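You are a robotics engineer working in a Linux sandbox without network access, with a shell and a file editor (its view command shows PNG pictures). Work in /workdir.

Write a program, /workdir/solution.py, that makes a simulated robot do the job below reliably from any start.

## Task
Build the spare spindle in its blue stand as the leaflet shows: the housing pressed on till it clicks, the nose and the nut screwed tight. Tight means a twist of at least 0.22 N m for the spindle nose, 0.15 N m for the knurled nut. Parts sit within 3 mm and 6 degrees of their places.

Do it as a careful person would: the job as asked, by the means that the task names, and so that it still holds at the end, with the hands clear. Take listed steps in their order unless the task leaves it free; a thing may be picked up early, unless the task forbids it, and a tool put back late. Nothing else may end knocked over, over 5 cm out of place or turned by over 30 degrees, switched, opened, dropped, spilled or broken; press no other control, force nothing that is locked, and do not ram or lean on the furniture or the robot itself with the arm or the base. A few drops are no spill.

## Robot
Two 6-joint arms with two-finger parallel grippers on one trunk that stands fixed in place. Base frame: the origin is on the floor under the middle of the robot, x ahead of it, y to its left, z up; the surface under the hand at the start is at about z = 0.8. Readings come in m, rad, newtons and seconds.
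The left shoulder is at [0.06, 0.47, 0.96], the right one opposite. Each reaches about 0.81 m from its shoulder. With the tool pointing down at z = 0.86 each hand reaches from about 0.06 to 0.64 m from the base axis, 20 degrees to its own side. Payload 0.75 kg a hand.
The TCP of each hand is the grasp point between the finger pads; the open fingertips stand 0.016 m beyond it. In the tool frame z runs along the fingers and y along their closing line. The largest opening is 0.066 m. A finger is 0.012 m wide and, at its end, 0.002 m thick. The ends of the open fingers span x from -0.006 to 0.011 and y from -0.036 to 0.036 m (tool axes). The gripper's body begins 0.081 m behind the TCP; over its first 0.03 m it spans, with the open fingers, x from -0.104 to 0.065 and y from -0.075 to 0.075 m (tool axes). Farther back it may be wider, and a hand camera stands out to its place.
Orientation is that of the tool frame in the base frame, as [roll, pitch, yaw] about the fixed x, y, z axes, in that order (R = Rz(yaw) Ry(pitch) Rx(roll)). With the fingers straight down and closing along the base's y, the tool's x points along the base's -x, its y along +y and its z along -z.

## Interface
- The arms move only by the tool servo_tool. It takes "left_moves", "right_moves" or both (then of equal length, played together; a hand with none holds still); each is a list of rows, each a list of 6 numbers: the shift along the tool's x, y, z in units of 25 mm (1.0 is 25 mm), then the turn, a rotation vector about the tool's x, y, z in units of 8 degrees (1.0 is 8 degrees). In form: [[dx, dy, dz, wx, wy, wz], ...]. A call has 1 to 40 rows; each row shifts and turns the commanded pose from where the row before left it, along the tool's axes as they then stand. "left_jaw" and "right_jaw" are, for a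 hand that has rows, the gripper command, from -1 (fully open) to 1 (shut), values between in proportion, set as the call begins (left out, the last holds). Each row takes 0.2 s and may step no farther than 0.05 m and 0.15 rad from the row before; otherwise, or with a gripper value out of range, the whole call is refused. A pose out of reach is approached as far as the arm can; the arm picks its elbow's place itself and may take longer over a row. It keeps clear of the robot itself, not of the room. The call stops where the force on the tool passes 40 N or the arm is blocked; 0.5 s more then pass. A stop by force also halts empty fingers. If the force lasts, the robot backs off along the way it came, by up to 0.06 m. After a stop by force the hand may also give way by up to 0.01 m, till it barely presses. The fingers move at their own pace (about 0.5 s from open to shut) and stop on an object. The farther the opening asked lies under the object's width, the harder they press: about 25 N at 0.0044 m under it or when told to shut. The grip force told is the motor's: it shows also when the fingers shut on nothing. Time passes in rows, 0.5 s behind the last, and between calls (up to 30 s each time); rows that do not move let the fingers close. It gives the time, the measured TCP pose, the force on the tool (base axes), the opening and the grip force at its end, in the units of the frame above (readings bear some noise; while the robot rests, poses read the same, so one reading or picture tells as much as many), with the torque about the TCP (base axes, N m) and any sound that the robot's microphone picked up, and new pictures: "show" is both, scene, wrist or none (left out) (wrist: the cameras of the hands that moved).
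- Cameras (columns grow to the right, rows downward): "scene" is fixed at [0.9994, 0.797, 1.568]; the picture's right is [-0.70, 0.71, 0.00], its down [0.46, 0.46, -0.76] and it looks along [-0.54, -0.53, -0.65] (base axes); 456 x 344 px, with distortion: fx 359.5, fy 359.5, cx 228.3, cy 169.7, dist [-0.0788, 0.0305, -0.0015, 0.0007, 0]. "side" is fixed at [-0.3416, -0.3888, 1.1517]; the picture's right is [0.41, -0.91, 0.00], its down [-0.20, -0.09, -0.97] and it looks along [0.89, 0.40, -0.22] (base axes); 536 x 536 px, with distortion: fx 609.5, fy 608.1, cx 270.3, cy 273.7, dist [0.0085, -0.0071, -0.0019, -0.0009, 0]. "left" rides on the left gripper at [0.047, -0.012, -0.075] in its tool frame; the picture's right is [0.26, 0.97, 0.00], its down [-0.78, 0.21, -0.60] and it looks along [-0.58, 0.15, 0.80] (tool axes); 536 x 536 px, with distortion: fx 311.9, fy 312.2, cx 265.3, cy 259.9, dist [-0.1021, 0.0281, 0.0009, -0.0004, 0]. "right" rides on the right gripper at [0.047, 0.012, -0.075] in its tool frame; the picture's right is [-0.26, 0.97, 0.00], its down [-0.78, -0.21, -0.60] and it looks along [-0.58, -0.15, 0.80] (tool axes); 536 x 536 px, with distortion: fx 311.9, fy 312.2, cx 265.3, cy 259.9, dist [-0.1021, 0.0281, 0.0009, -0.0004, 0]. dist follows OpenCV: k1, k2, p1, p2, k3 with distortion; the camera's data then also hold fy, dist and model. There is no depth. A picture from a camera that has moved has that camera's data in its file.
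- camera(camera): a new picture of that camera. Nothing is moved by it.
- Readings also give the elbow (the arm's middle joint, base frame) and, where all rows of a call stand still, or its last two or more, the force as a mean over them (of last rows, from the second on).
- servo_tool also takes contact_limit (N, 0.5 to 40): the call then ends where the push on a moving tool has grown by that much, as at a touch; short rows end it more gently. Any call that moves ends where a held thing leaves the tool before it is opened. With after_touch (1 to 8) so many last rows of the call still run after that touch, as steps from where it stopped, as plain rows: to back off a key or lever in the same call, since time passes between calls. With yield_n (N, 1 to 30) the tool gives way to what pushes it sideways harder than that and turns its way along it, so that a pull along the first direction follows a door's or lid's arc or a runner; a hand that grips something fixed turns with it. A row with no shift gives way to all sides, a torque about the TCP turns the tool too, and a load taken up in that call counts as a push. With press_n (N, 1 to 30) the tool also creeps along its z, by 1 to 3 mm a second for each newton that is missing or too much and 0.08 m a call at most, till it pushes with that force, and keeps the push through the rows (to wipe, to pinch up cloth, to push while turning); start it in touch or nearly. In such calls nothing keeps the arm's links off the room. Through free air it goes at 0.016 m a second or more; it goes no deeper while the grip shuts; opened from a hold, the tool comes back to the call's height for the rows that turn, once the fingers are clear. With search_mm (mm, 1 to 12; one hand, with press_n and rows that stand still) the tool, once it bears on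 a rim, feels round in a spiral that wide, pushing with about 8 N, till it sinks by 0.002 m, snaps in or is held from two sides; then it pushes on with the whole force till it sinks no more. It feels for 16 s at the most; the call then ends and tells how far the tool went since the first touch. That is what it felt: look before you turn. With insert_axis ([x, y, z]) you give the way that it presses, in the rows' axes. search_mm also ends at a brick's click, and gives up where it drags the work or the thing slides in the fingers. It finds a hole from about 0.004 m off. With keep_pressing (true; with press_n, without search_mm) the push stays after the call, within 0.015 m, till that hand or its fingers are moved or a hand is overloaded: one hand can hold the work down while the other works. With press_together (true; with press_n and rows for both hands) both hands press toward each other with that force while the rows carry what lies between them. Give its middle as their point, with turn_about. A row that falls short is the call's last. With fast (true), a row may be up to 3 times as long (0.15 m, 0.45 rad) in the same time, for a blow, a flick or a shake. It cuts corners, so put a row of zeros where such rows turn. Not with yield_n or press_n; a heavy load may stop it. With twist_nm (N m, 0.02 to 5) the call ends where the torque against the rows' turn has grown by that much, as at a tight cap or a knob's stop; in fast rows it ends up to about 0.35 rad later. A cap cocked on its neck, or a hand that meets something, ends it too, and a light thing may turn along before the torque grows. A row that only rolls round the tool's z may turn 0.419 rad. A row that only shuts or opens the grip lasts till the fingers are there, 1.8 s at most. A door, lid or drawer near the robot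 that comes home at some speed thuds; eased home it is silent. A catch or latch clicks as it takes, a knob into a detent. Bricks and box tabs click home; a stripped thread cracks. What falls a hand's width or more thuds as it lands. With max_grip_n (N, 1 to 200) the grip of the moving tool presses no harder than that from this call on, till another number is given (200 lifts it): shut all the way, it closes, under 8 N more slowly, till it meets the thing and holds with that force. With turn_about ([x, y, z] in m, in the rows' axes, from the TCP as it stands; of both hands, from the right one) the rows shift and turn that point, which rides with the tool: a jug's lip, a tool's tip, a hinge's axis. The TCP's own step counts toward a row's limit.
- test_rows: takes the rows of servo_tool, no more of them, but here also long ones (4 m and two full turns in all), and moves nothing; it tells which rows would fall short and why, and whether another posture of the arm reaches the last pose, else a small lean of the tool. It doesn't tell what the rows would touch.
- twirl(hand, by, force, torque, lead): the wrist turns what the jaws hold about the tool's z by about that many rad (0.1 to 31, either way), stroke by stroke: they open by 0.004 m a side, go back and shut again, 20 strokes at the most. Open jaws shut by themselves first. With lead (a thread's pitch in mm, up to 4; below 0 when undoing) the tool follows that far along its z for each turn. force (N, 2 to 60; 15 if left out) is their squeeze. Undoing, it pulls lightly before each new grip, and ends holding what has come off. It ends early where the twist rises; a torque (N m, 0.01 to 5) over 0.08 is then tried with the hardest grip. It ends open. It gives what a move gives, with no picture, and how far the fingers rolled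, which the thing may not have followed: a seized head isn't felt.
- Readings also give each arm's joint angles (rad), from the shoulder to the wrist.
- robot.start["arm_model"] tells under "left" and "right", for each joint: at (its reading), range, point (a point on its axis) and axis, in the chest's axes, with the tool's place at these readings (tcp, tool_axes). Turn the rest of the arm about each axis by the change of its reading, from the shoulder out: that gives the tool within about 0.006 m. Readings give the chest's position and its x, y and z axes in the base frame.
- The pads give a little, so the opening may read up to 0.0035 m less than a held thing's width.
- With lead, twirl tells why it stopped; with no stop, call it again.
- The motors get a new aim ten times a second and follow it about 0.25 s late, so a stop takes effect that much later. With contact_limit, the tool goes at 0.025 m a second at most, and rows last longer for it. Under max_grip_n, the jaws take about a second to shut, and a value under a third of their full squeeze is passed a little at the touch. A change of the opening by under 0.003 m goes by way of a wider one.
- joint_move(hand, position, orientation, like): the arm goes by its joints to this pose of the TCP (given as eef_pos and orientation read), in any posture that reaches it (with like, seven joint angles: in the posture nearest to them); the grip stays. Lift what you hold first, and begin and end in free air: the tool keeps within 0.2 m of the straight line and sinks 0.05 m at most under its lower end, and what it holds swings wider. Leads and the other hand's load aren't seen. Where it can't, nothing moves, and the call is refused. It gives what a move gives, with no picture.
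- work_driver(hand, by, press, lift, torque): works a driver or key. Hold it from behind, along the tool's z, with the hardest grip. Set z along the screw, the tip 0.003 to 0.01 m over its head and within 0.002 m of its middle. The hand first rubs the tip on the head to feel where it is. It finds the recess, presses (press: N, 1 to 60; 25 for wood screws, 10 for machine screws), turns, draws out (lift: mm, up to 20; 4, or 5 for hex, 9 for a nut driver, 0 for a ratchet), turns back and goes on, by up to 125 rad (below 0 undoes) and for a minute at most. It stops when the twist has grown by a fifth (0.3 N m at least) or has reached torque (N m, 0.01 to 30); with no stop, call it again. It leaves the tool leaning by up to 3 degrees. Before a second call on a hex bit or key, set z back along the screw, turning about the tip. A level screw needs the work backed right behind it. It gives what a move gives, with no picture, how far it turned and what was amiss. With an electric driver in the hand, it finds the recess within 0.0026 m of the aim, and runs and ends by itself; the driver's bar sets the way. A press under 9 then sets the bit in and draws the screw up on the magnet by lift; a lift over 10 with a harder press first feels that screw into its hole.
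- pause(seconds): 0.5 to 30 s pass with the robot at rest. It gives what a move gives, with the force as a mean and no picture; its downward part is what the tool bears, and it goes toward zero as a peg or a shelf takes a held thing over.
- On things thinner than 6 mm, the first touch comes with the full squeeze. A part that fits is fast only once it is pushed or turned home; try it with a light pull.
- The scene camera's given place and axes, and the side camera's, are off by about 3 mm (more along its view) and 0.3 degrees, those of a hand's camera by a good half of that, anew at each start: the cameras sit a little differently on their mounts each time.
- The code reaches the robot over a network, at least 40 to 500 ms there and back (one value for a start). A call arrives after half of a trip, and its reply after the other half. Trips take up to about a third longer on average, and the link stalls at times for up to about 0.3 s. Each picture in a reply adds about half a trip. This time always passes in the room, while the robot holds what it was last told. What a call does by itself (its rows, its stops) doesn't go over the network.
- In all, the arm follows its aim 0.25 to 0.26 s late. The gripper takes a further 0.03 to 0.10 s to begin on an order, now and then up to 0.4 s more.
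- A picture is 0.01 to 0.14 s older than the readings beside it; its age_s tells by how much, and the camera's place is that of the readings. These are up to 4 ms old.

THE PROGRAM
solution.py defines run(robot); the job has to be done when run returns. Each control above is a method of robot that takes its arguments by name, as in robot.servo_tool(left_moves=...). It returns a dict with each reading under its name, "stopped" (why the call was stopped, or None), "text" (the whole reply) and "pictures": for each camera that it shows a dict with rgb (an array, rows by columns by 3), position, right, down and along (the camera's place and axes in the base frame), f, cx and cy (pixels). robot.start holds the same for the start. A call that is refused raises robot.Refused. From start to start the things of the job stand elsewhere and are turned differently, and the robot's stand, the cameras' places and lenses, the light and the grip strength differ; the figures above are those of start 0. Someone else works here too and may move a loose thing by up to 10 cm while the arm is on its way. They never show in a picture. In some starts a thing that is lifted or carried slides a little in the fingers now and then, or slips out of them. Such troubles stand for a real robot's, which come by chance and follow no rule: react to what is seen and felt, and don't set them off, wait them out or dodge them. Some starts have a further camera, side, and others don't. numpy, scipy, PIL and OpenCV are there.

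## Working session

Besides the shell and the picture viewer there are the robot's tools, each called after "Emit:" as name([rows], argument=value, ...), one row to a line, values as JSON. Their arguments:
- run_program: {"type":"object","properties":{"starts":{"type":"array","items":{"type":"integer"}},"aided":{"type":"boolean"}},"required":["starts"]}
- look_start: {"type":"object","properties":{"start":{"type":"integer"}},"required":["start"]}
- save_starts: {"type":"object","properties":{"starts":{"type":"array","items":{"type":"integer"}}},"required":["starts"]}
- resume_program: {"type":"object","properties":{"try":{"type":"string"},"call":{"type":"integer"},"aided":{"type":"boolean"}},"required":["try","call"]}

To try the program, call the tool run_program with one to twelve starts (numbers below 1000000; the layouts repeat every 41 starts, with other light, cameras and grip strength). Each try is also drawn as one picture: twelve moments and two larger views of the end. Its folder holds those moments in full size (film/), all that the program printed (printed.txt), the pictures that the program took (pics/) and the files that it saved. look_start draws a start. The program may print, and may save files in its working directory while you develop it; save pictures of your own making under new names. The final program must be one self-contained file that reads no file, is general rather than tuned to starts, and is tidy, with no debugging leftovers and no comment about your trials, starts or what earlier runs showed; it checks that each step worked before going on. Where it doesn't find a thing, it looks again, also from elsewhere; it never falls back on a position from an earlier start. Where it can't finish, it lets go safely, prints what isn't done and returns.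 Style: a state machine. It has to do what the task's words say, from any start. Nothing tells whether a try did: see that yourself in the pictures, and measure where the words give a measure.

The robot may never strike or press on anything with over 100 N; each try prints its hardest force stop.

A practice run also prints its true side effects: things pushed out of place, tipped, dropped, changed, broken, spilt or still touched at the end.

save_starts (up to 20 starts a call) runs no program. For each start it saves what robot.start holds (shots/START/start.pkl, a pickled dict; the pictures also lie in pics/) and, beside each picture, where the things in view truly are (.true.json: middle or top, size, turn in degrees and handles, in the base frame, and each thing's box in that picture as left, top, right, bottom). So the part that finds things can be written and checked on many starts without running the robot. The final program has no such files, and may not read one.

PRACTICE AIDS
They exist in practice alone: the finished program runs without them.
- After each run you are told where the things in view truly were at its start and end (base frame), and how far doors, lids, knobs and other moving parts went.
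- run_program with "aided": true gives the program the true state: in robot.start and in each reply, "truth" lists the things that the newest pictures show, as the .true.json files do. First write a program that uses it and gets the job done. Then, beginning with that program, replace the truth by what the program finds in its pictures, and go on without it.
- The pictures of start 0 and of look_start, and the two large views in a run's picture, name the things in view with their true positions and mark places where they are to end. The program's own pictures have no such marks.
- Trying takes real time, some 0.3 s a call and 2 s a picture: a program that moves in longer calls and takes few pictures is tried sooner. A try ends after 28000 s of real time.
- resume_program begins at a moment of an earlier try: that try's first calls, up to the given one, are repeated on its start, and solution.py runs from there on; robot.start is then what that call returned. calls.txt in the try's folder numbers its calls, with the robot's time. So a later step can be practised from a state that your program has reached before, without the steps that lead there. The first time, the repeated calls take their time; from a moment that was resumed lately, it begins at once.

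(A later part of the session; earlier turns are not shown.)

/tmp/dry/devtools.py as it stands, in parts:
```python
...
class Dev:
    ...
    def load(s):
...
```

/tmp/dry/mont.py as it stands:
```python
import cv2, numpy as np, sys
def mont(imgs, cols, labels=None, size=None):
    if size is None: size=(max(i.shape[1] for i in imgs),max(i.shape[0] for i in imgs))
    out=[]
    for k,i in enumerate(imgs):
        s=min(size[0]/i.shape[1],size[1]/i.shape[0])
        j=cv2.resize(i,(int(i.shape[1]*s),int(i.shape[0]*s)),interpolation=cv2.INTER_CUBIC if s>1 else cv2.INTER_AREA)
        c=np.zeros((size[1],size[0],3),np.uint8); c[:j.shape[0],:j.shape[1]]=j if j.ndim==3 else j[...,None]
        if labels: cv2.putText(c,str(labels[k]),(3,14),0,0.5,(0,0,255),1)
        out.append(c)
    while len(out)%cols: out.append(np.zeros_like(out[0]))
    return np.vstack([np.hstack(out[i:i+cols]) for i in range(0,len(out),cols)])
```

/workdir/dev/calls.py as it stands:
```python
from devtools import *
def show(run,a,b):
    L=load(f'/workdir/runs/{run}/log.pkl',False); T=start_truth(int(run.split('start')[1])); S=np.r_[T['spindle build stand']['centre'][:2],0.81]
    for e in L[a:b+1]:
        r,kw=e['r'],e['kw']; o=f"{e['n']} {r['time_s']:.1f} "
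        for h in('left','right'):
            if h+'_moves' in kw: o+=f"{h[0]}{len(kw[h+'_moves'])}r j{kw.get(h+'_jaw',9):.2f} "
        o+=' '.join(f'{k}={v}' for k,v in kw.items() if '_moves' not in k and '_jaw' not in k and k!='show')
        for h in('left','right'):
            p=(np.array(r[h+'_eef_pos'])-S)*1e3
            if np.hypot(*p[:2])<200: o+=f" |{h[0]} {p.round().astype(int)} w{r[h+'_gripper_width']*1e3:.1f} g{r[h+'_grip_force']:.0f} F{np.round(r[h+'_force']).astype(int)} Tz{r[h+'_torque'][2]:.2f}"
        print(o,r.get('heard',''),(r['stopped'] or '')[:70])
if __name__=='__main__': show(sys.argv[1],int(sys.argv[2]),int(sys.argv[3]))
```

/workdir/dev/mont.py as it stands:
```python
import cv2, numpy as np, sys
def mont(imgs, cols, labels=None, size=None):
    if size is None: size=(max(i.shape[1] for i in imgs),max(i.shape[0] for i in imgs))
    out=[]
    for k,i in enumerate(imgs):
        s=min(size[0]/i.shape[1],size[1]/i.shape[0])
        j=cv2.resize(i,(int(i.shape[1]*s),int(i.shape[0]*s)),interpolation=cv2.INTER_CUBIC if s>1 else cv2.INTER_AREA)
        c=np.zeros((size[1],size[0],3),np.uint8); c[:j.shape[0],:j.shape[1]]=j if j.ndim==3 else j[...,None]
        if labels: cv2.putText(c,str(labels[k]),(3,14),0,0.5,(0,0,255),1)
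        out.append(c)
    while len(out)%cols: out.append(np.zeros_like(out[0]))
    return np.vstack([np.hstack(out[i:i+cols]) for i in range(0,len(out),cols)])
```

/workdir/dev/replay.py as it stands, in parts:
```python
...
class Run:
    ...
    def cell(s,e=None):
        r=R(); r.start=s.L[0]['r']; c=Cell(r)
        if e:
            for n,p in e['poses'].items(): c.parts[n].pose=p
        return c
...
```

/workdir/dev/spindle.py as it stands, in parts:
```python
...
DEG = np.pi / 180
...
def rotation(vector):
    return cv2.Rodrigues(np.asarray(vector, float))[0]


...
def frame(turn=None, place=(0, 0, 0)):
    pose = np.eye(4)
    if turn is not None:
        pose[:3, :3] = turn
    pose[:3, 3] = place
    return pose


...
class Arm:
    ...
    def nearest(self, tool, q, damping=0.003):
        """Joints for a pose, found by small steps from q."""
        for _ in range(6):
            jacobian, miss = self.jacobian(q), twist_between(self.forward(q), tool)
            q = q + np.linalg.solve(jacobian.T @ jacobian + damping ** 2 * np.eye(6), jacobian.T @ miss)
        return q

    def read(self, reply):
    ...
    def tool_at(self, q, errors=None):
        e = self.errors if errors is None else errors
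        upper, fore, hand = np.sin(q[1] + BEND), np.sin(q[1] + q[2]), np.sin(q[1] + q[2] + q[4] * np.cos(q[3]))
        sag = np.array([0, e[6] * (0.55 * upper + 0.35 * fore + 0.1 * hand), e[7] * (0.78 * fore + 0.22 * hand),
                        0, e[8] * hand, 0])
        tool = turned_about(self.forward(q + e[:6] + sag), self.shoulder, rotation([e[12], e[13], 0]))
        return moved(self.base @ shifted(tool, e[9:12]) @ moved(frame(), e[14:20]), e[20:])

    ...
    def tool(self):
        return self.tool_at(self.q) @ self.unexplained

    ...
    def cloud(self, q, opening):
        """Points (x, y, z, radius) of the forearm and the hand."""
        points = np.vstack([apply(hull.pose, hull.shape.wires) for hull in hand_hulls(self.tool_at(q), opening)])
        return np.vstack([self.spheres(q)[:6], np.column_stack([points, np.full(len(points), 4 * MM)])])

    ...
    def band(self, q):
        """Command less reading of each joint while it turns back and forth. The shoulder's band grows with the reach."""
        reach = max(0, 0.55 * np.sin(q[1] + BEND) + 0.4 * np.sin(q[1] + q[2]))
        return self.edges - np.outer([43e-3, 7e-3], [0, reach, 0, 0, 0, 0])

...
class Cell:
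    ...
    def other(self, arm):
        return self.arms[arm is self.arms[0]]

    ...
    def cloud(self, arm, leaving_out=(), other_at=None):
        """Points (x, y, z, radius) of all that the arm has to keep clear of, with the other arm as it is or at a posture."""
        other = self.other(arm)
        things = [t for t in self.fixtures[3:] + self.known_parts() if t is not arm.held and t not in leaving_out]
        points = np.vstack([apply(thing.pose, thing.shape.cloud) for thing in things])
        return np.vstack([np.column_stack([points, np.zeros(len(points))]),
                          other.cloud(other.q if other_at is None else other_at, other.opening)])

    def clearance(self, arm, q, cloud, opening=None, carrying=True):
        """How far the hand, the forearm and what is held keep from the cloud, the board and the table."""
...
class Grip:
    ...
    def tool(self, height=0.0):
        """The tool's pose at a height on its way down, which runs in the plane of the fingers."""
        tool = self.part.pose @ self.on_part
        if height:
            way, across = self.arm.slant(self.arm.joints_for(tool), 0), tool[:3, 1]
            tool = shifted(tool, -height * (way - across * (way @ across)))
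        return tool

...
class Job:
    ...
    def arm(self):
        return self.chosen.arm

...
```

```bash
cd /workdir; n(){ awk -v a=$2 -v b=$3 '{k=substr($1,2)+0; if(k>=a&&k<=b)print}' runs/$1/notes.txt | cut -c1-${4:-190} | tr -s ' '; }; n 048_start42 504 612 | grep -v "regrip" | sed 's/pinch//'; cat > dev/n.sh <<'E'
#!/bin/bash
awk -v a=$2 -v b=$3 '{k=substr($1,2)+0; if(k>=a&&k<=b)print}' /workdir/runs/$1/notes.txt | tr -s ' ' | sed 's/pinch //; s/\[ /[/g' | cut -c1-${4:-190}
E
chmod +x dev/n.sh
```

```text
[504] #102 find_on_spindle<check [ 0.7 -0.1 178.2] tilt [-1. 0.2] stand:141/0.75 nut:131/0.73 stand:7/0.67 nut:96/0.71 l:0.70,0.1mm r:0.68,0.2mm
[504] == SCREW knurled nut t=1022 real=1224 cpu=116
[504] screwing left 38.0 14.222445556934849 -120.77755444306514 [0.11 0.98 0.17]
[508] #103 look_at_spindle<take<screw housing:5/0.17 r:0.64,1.0mm
[510] #104 look_at_spindle<take<screw housing:8/0.20 r:0.64,0.2mm
[511] hold right open 48.4  [ -0.8 -4.3 162.6] F [-2.5 -2.9 1.5]
[512] hold right open 48.4  [ 2.3 1. 163.5] F [-0.3 -1.1 -2.5]
[514] hold right open 18.1  [ -1.4 0.6 165.3] F [1.1 0.1 1.3]
[515] hold right open 17.8  [ -1.2 0.9 163.7] F [-4. -3. 5.3]
[517] hold right open 14.1  [ -0.1 0.3 163.8] F [-0.7 -0.9 -1.2]
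[519] #105 look_at_spindle<reach<screw stand:9/0.58 housing:5/0.39 l:0.66,1.3mm
[521] #106 look_at_spindle<reach<screw stand:6/0.61 l:0.63,0.4mm
[522] there left open 41.7  [ 0.9 0.3 186.9] F [-0.9 1.6 1.2]
[526] turn left open 23.8  [ 1.1 1.6 185.2] F [-6. 2.3 0.4] -118 0.24 False 0.0141 [ -0.7 1.2 164. ] True
[530] turn left open 23.1  [ 1.5 2.1 187.7] F [-5. 3. 4.3] -118 0.24 False 0.0141 [ -0.6 1.1 163.9] True
[534] turn left open 22.9  [ 0.4 1.1 183.7] F [-6.1 3.7 0.3] -119 0.24 False 0.0141 [ -1.1 1.6 163.9] True
[538] turn left open 23.7  [ 0.2 1.3 185.6] F [-6.1 3.9 0.7] -119 0.24 False 0.0141 [ -1.2 1.6 163.9] True
[542] turn left open 24.1  [ 1.4 0.7 187.8] F [-6.5 4.5 2.1] -119 0.24 False 0.0141 [ -0.3 0.6 163.9] True
[546] turn left open 23.1  [ 0.5 2.5 186.5] F [-5.8 2.7 1.8] -118 0.24 False 0.0141 [ -1.6 1.3 164.1] True
[550] turn left open 23.1  [ 0.2 1.1 185.2] F [-5.4 2.9 1.5] -119 0.24 False 0.0141 [ -1.4 1.2 164. ] False
[554] turn left open 24.1  [ -1.2 1.6 186.7] F [-5.5 3.9 2.9] -119 0.24 False 0.0141 [ -2.2 2.1 164.1] False
[558] turn left open 23.9  [ -0.2 2.8 186. ] F [-7.4 4. 3. ] -119 0.24 False 0.0141 [ -1.6 1.9 164.5] False
[562] turn left open 23.2  [ 0.5 0.8 183.7] F [-7.2 4.9 -0.3] -119 0.24 False 0.0141 [ -0.7 1.2 164.7] False
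[566] turn left open 23.3  [ 2.3 3. 186.5] F [-5.7 4. 2.7] -119 0.24 False 0.0142 [ -0.1 0.9 164.7] False
[570] turn left open 22.9  [ 3.4 4. 184.2] F [-6.3 4.5 0.7] -119 0.24 False 0.0142 [ -0.4 1. 165.1] False
[574] turn left open 23.3  [ 2.1 3.2 186.2] F [-8.1 6.7 2.4] -119 0.24 False 0.0142 [ -0.6 1. 165.3] False
[578] turn left open 24.2  [ 2.4 4.6 184.9] F [-6.7 6.9 2. ] -119 0.222 False 0.0132 [ 0.2 0.4 165.8] False
[581] PRINT SCREW: a hand lost its grip while the knurled nut was turned
[581] == RECOVER knurled nut t=1229 real=1753 cpu=130
[587] == CHECK knurled nut t=1241 real=1772 cpu=130
[591] #107 find_on_spindle<check [ 0. 0.8 174.4] tilt [-0.7 -0.3] stand:36/0.70 nut:112/0.73 stand:47/0.74 nut:101/0.71 l:0.72,0.8mm r:0.70,1.1mm
[591] == SCREW knurled nut t=1265 real=1787 cpu=132
[591] screwing left 38.0 14.224275917123993 -120.775724082876 [0.11 0.98 0.17]
[595] #108 look_at_spindle<take<screw housing:12/0.14 r:0.59,1.3mm
[597] #109 look_at_spindle<take<screw housing:13/0.14 r:0.57,0.2mm
[598] hold right open 48.1  [ 1.6 -1.3 161.3] F [-0.5 -0.1 -2.4]
[599] hold right open 48.1  [ 0.1 0.3 168. ] F [ 3.2 1.5 -3. ]
[601] hold right open 22.9  [ -1. 0.3 168.3] F [-2. -1.7 5.1]
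[602] hold right open 22.8  [ 0. 0.2 168.2] F [-2.5 -1.1 8.2]
[604] hold right open 22.8  [ 0. 0.4 168.1] F [1. 0.1 0.2]
[604] PRINT SCREW: the right hand did not get hold of the rotor
[604] == RECOVER knurled nut t=1298 real=1817 cpu=136
[607] == CHECK knurled nut t=1304 real=1822 cpu=136
[611] #110 find_on_spindle<check [ 0.5 0.7 174.4] tilt [-0.8 0. ] stand:30/0.71 nut:108/0.74 stand:50/0.74 nut:108/0.71 l:0.73,0.4mm r:0.70,1.1mm
[611] == SCREW knurled nut t=1324 real=1835 cpu=138
[611] screwing left 38.0 14.252839434939627 -120.74716056506038 [0.11 0.98 0.17]
```

```bash
cd /workdir; dev/n.sh 048_start95 532 600
```

```text
[532] #109 find_on_spindle<check [0.5 1.2 177.9] tilt [0.7 -0.4] stand:159/0.78 nut:134/0.67 nut:111/0.72 r:0.73,0.3mm l:0.72,0.1mm
[532] == SCREW knurled nut t=1126 real=1320 cpu=111
[532] screwing right 17.0 130.17066149935812 -49.82933850064189 [0.28 -0.94 0.17]
[537] #110 look_at_spindle<take<screw housing:5/0.64 l:0.58,2.7mm
[539] #111 look_at_spindle<take<screw housing:3/0.31 l:0.57,0.5mm
[540] hold left open 48.8 [-2.7 2.2 165.1] F [-4.4 6.2 0.8]
[541] hold left open 48.8 [-0.5 -1.5 165.5] F [-3.2 4.8 2.4]
[543] hold left open 18.8 [-0.9 -0.5 166. ] F [-0.2 -1.9 3.4]
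[544] hold left open 18.6 [-0.6 -1. 165.9] F [-4.3 5.7 6.5]
[546] hold left open 13.0 [0.4 -0.2 166.6] F [4.5 -5.3 0.8]
[548] #112 look_at_spindle<reach<screw stand:80/0.65 housing:119/0.58 r:0.57,1.5mm
[550] #113 look_at_spindle<reach<screw stand:80/0.52 housing:118/0.52 r:0.34,1.6mm
[551] there right open 41.6 [0.2 2.3 184.4] F [0.8 -0.2 3.1]
[554] regrip right open 23.1 [0.9 0.6 186.2] F [-5.7 -1.8 0.4] False
[554] PRINT SCREW: a hand lost its grip while the knurled nut was turned
[554] == RECOVER knurled nut t=1177 real=1389 cpu=116
[560] == CHECK knurled nut t=1190 real=1410 cpu=117
[565] #114 find_on_spindle<check [0.8 0.3 178.2] tilt [-0.7 0.1] stand:10/0.74 nut:105/0.74 stand:59/0.76 nut:104/0.72 l:0.73,0.6mm r:0.71,0.6mm
[565] == SCREW knurled nut t=1215 real=1425 cpu=119
[565] screwing right 17.0 130.06603543700916 -49.93396456299083 [0.28 -0.94 0.17]
[569] #115 look_at_spindle<take<screw housing:10/0.71 l:0.59,1.2mm
[571] #116 look_at_spindle<take<screw housing:9/0.41 l:0.58,0.2mm
[572] hold left open 48.1 [-2.4 2.8 164. ] F [-4.5 5.6 1.5]
[573] hold left open 48.1 [-0.2 -0.6 165.6] F [-4.5 6.5 1.1]
[575] hold left open 18.1 [-0.9 -0.2 166. ] F [0.9 -0.8 3. ]
[576] hold left open 18.1 [0.4 -1.3 164.9] F [-4.5 6.2 4.2]
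[578] hold left open 13.2 [1.7 -1.1 165.4] F [-1.7 2.4 0.4]
[580] #117 look_at_spindle<reach<screw stand:82/0.68 housing:119/0.60 r:0.58,2.1mm
[582] #118 look_at_spindle<reach<screw stand:82/0.66 housing:123/0.59 r:0.56,0.6mm
[583] there right open 40.9 [0.8 0.6 186.1] F [1.1 0.9 2.1]
[586] regrip right open 23.2 [1.8 -0.9 187.9] F [-3.7 -2.5 1.5] False
[587] PRINT SCREW: the right arm was stopped: stopped in row 14 (left hand): the held thing left the tool; the commanded pose is now the measured one
[587] == RECOVER knurled nut t=1263 real=1502 cpu=124
[593] == CHECK knurled nut t=1274 real=1521 cpu=124
[597] #119 find_on_spindle<check [0.3 -0.6 177.9] tilt [-0.7 -0.1] stand:8/0.75 nut:106/0.76 stand:58/0.75 nut:107/0.71 l:0.74,0.5mm r:0.71,0.8mm
[597] == SCREW knurled nut t=1292 real=1530 cpu=125
[597] screwing right 17.0 130.02761292763427 -49.97238707236572 [0.28 -0.94 0.17]
```

```bash
cd /workdir; dev/n.sh 048_start127 132 162 220; cd dev; python calls.py 048_start127 152 160; cd ..; ls runs/048_start127/my | sed -n '28,40p'
```

```text
[132] #37 find_on_spindle<check [0.3 0.2 29.5] tilt [-0.3 0.3] stand:247/0.76 rotor:426/0.74 stand:282/0.79 rotor:348/0.66 l:0.72,0.4mm r:0.72,0.2mm
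[132] PRINT The rotor is in place.
[132] == PLAN motor housing t=326 real=344 cpu=58
[132] plan motor housing 0.29 right 28 66
[132] == GRIP motor housing t=326 real=345 cpu=59
[137] #38 take<grip [14.4 118.8 0. ] tilt [-0. 0.1] stand:43/0.74 housing:614/0.07 r:0.24,0.4mm
[137] PRINT GRIP: the motor housing is not where it was
[137] == RECOVER motor housing t=348 real=357 cpu=60
[137] == SEARCH motor housing t=348 real=357 cpu=60
[140] #39 sight<look_around<search stand:89/0.81 l:0.71,0.5mm
[142] #40 sight<look_around<search stand:188/0.81 l:0.68,0.7mm
[142] holder motor housing 0.5
[142] spotted motor housing 1.58 [93.8 157.3 37.6] [0. 0. 1.]
[142] == PLAN motor housing t=367 real=371 cpu=62
[142] plan motor housing 0.03 right 35 66
[142] == GRIP motor housing t=367 real=371 cpu=62
[146] #41 take<grip [93.5 157.1 0.3] tilt [0. 0.1] housing:612/0.57 r:0.56,0.5mm
[147] step 37.00000000000001 [0.7 -0.1 -0.7] [1.4 0.9 1.7]
[148] step 12.0 [-2.1 0.6 0.1] [1.4 0.8 2.3]
[149] #42 take<grip [93.4 157.1 0.3] tilt [-0. -0.] housing:834/0.68 r:0.64,0.4mm
[150] step 3.0 [0.3 0. 0.1] [1.1 1. 1.5]
[151] step 0.3 [-1.6 0.1 -1.1] [1.3 1.2 2. ]
[152] gripped right open 50.9 [92.2 156.7 48.1] F [-0.2 -2. 4.3]
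[152] == LIFT motor housing t=393 real=388 cpu=63
[154] #43 lift [92.1 157.5 33.4] tilt [0.5 0.6] inhand [-2.1 0. -1.2] lean 35 housing:745/0.74 r:0.69,0.4mm
[154] == ALIGN motor housing t=398 real=394 cpu=63
[155] PRINT ALIGN: the right arm was stopped: stopped in row 6 (right hand): the arm was blocked; the commanded pose is now the measured one
[155] == RECOVER motor housing t=400 real=396 cpu=64
[155] == LIFT motor housing t=400 real=396 cpu=64
[157] #44 lift [73. 135.4 46.8] tilt [5.2 6.3] inhand [-2.2 -0. -1.1] lean 35 housing:746/0.76 r:0.69,0.3mm
[157] == ALIGN motor housing t=405 real=402 cpu=64
[158] PRINT ALIGN: the right arm was stopped: stopped in row 6 (right hand): the arm was blocked; the commanded pose is now the measured one
[158] == RECOVER motor housing t=408 real=404 cpu=64
[158] == LIFT motor housing t=408 real=404 cpu=64
[160] #45 lift [50. 109. 50.6] tilt [10. 12.3] inhand [-2.2 -0. -1.2] lean 35 housing:745/0.73 r:0.66,0.4mm
[160] == ALIGN motor housing t=412 real=409 cpu=65
152 393.2 r3r j1.00 max_grip_n=200 |r [ 89 152  62] w50.9 g33 F[ 0 -2  4] Tz-0.02  
153 396.9 r15r j1.00  |r [ 88 153  95] w50.9 g33 F[ 1  1 -7] Tz-0.01  
154 397.8 r1r j1.00  |r [ 88 154  96] w50.9 g33 F[ 1  1 -7] Tz0.00  
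155 400.4 r26r j1.00  |r [ 75 138  79] w50.9 g33 F[ 3  3 -3] Tz0.03  stopped in row 6 (right hand): the arm was blocked; the commanded pose
156 404.1 r15r j1.00  |r [ 74 138 108] w50.9 g33 F[ 1  1 -7] Tz0.01  
157 405.1 r1r j1.00  |r [ 74 138 109] w50.9 g33 F[ 2  2 -6] Tz0.02  
158 407.5 r25r j1.00  |r [ 55 116  76] w50.9 g33 F[-4 -4 -5] Tz0.00  stopped in row 6 (right hand): the arm was blocked; the commanded pose
159 411.2 r15r j1.00  |r [ 56 119 111] w50.9 g33 F[ 1  0 -7] Tz-0.01  
160 412.1 r1r j1.00  |r [ 56 119 112] w50.9 g33 F[ 0  0 -6] Tz0.00  
046_align.jpg
047_align.jpg
048_insert.jpg
049_check.jpg
050_grip.jpg
051_grip.jpg
052_lift.jpg
053_align.jpg
054_align.jpg
055_insert.jpg
056_check.jpg
057_grip.jpg
058_grip.jpg
```

```bash
cd /workdir/dev; cat > t60.py <<'E'
from devtools import *
import glob
np.set_printoptions(precision=2,suppress=True,linewidth=200)
L=load('/workdir/runs/048_start127/log.pkl',False)
job,_,n0=pickle.load(open(glob.glob('/workdir/runs/048_start127/ck/154_*ALIGN.pkl')[0],'rb')); cell=job.cell; arm=job.arm
e=[x for x in L if x['n']==155][0]; print(e['r']['text'][:200])
aim=arm.aim; q=arm.q; print('q',q,'other',cell.other(arm).q); cloud=cell.cloud(arm)
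for r in e['kw']['right_moves'][:14]:
    aim=aim@frame(rotation(np.array(r[3:])*8*DEG),np.array(r[:3])*0.025); q=arm.nearest(aim,q); q2=q-arm.band(q).mean(0)
    print(np.round(r,2),(arm.tool_at(q2)[:3,3]*1e3).round(),q2,round(cell.clearance(arm,q2,cloud)*1e3,1))
arm.read(e['r']); print(arm.q, arm.tool[:3,3])
E
python t60.py; ls ../runs/048_start127/film
```

```text
time_s: 400.4
left_eef_pos: [0.1564, 0.2563, 1.0824]
left_orientation: [-3.135, 0.59, 2.002]
left_force: [0.1, -0.3, 0.2]
left_torque: [-0.02, -0.03, 0.0]
left_gripper_width: 0.0451
left_grip_force: 0
q [ 0.88  0.81  0.94 -0.01  0.8  -0.03] other [-1.14 -0.8   2.25 -0.01  1.1   0.  ]
[ 0.65  0.03  0.6  -0.01  0.27 -0.  ] [ 86. 153. 105.] [ 0.89  0.79  0.95 -0.01  0.8  -0.03] 18.1
[-0.28 -0.02 -0.79  0.    0.    0.  ] [ 83. 148. 125.] [ 0.89  0.75  0.96 -0.01  0.84 -0.03] 32.2
[-0.25 -0.02 -0.8   0.    0.    0.  ] [ 79. 143. 145.] [ 0.89  0.71  0.96 -0.01  0.87 -0.03] 37.6
[-0.22 -0.02 -0.81  0.    0.    0.  ] [ 74. 138. 165.] [ 0.89  0.67  0.97 -0.01  0.91 -0.03] 42.9
[ 0.  0.  0. -0.  0. -0.] [ 74. 138. 165.] [ 0.89  0.67  0.97 -0.01  0.91 -0.03] 42.9
[ 0.22 -0.15  0.32  0.01  0.11  0.02] [ 78. 135. 155.] [ 0.88  0.68  0.97 -0.01  0.91 -0.03] 39.2
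[-0.   -0.11 -0.5   0.   -0.   -0.  ] [ 75. 128. 166.] [ 0.87  0.64  1.   -0.    0.91 -0.04] 39.1
[ 0.02 -0.1  -0.5   0.   -0.   -0.  ] [ 72. 121. 176.] [ 0.87  0.61  1.03  0.    0.92 -0.04] 38.6
[ 0.03 -0.1  -0.5   0.   -0.   -0.  ] [ 69. 113. 187.] [ 0.86  0.57  1.06  0.01  0.92 -0.05] 37.6
[ 0.05 -0.1  -0.5   0.   -0.   -0.  ] [ 66. 106. 196.] [ 0.86  0.53  1.09  0.01  0.93 -0.06] 36.3
[ 0.06 -0.09 -0.5   0.   -0.   -0.  ] [ 62.  98. 206.] [ 0.85  0.5   1.12  0.01  0.93 -0.06] 42.4
[ 0.08 -0.09 -0.49  0.   -0.   -0.  ] [ 59.  90. 215.] [ 0.85  0.46  1.15  0.02  0.94 -0.07] 49.6
[ 0.1  -0.08 -0.49  0.   -0.   -0.  ] [ 55.  81. 224.] [ 0.85  0.42  1.18  0.02  0.95 -0.07] 50.0
[ 0.11 -0.08 -0.48  0.   -0.   -0.  ] [ 50.  73. 232.] [ 0.84  0.39  1.21  0.02  0.95 -0.08] 50.0
[ 0.88  0.8   0.96 -0.01  0.89 -0.03] [0.08 0.14 0.08]
00_0s.png
01_52s.png
02_110s.png
03_155s.png
04_238s.png
05_344s.png
06_473s.png
07_658s.png
08_900s.png
09_1059s.png
10_1240s.png
11_1418s.png
```

```bash
cd /workdir; ls; wc -l src/*; ls runs | tail -20; cat dev/cfg.txt 2>/dev/null
```

```text
build.py
ckpt
dev
pics
runs
shots
solution.py
src
start0
v
   117 src/10_geometry.py
   195 src/20_shapes.py
   104 src/30_kit.py
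   169 src/40_vision.py
   298 src/50_arm.py
   261 src/60_cell.py
    56 src/65_finding.py
   188 src/66_spotting.py
   117 src/68_looking.py
   285 src/70_skills.py
   152 src/80_threads.py
   263 src/90_job.py
  2205 total
039_start69
039_start72
039_start75
039_start76
039_start79
040_start82
040_start85
040_start86
040_start92
041_start85
042_start85
043_start85
044_start85
045_start85
046_start85
047_start85
048_start127
048_start42
048_start63
048_start95
```

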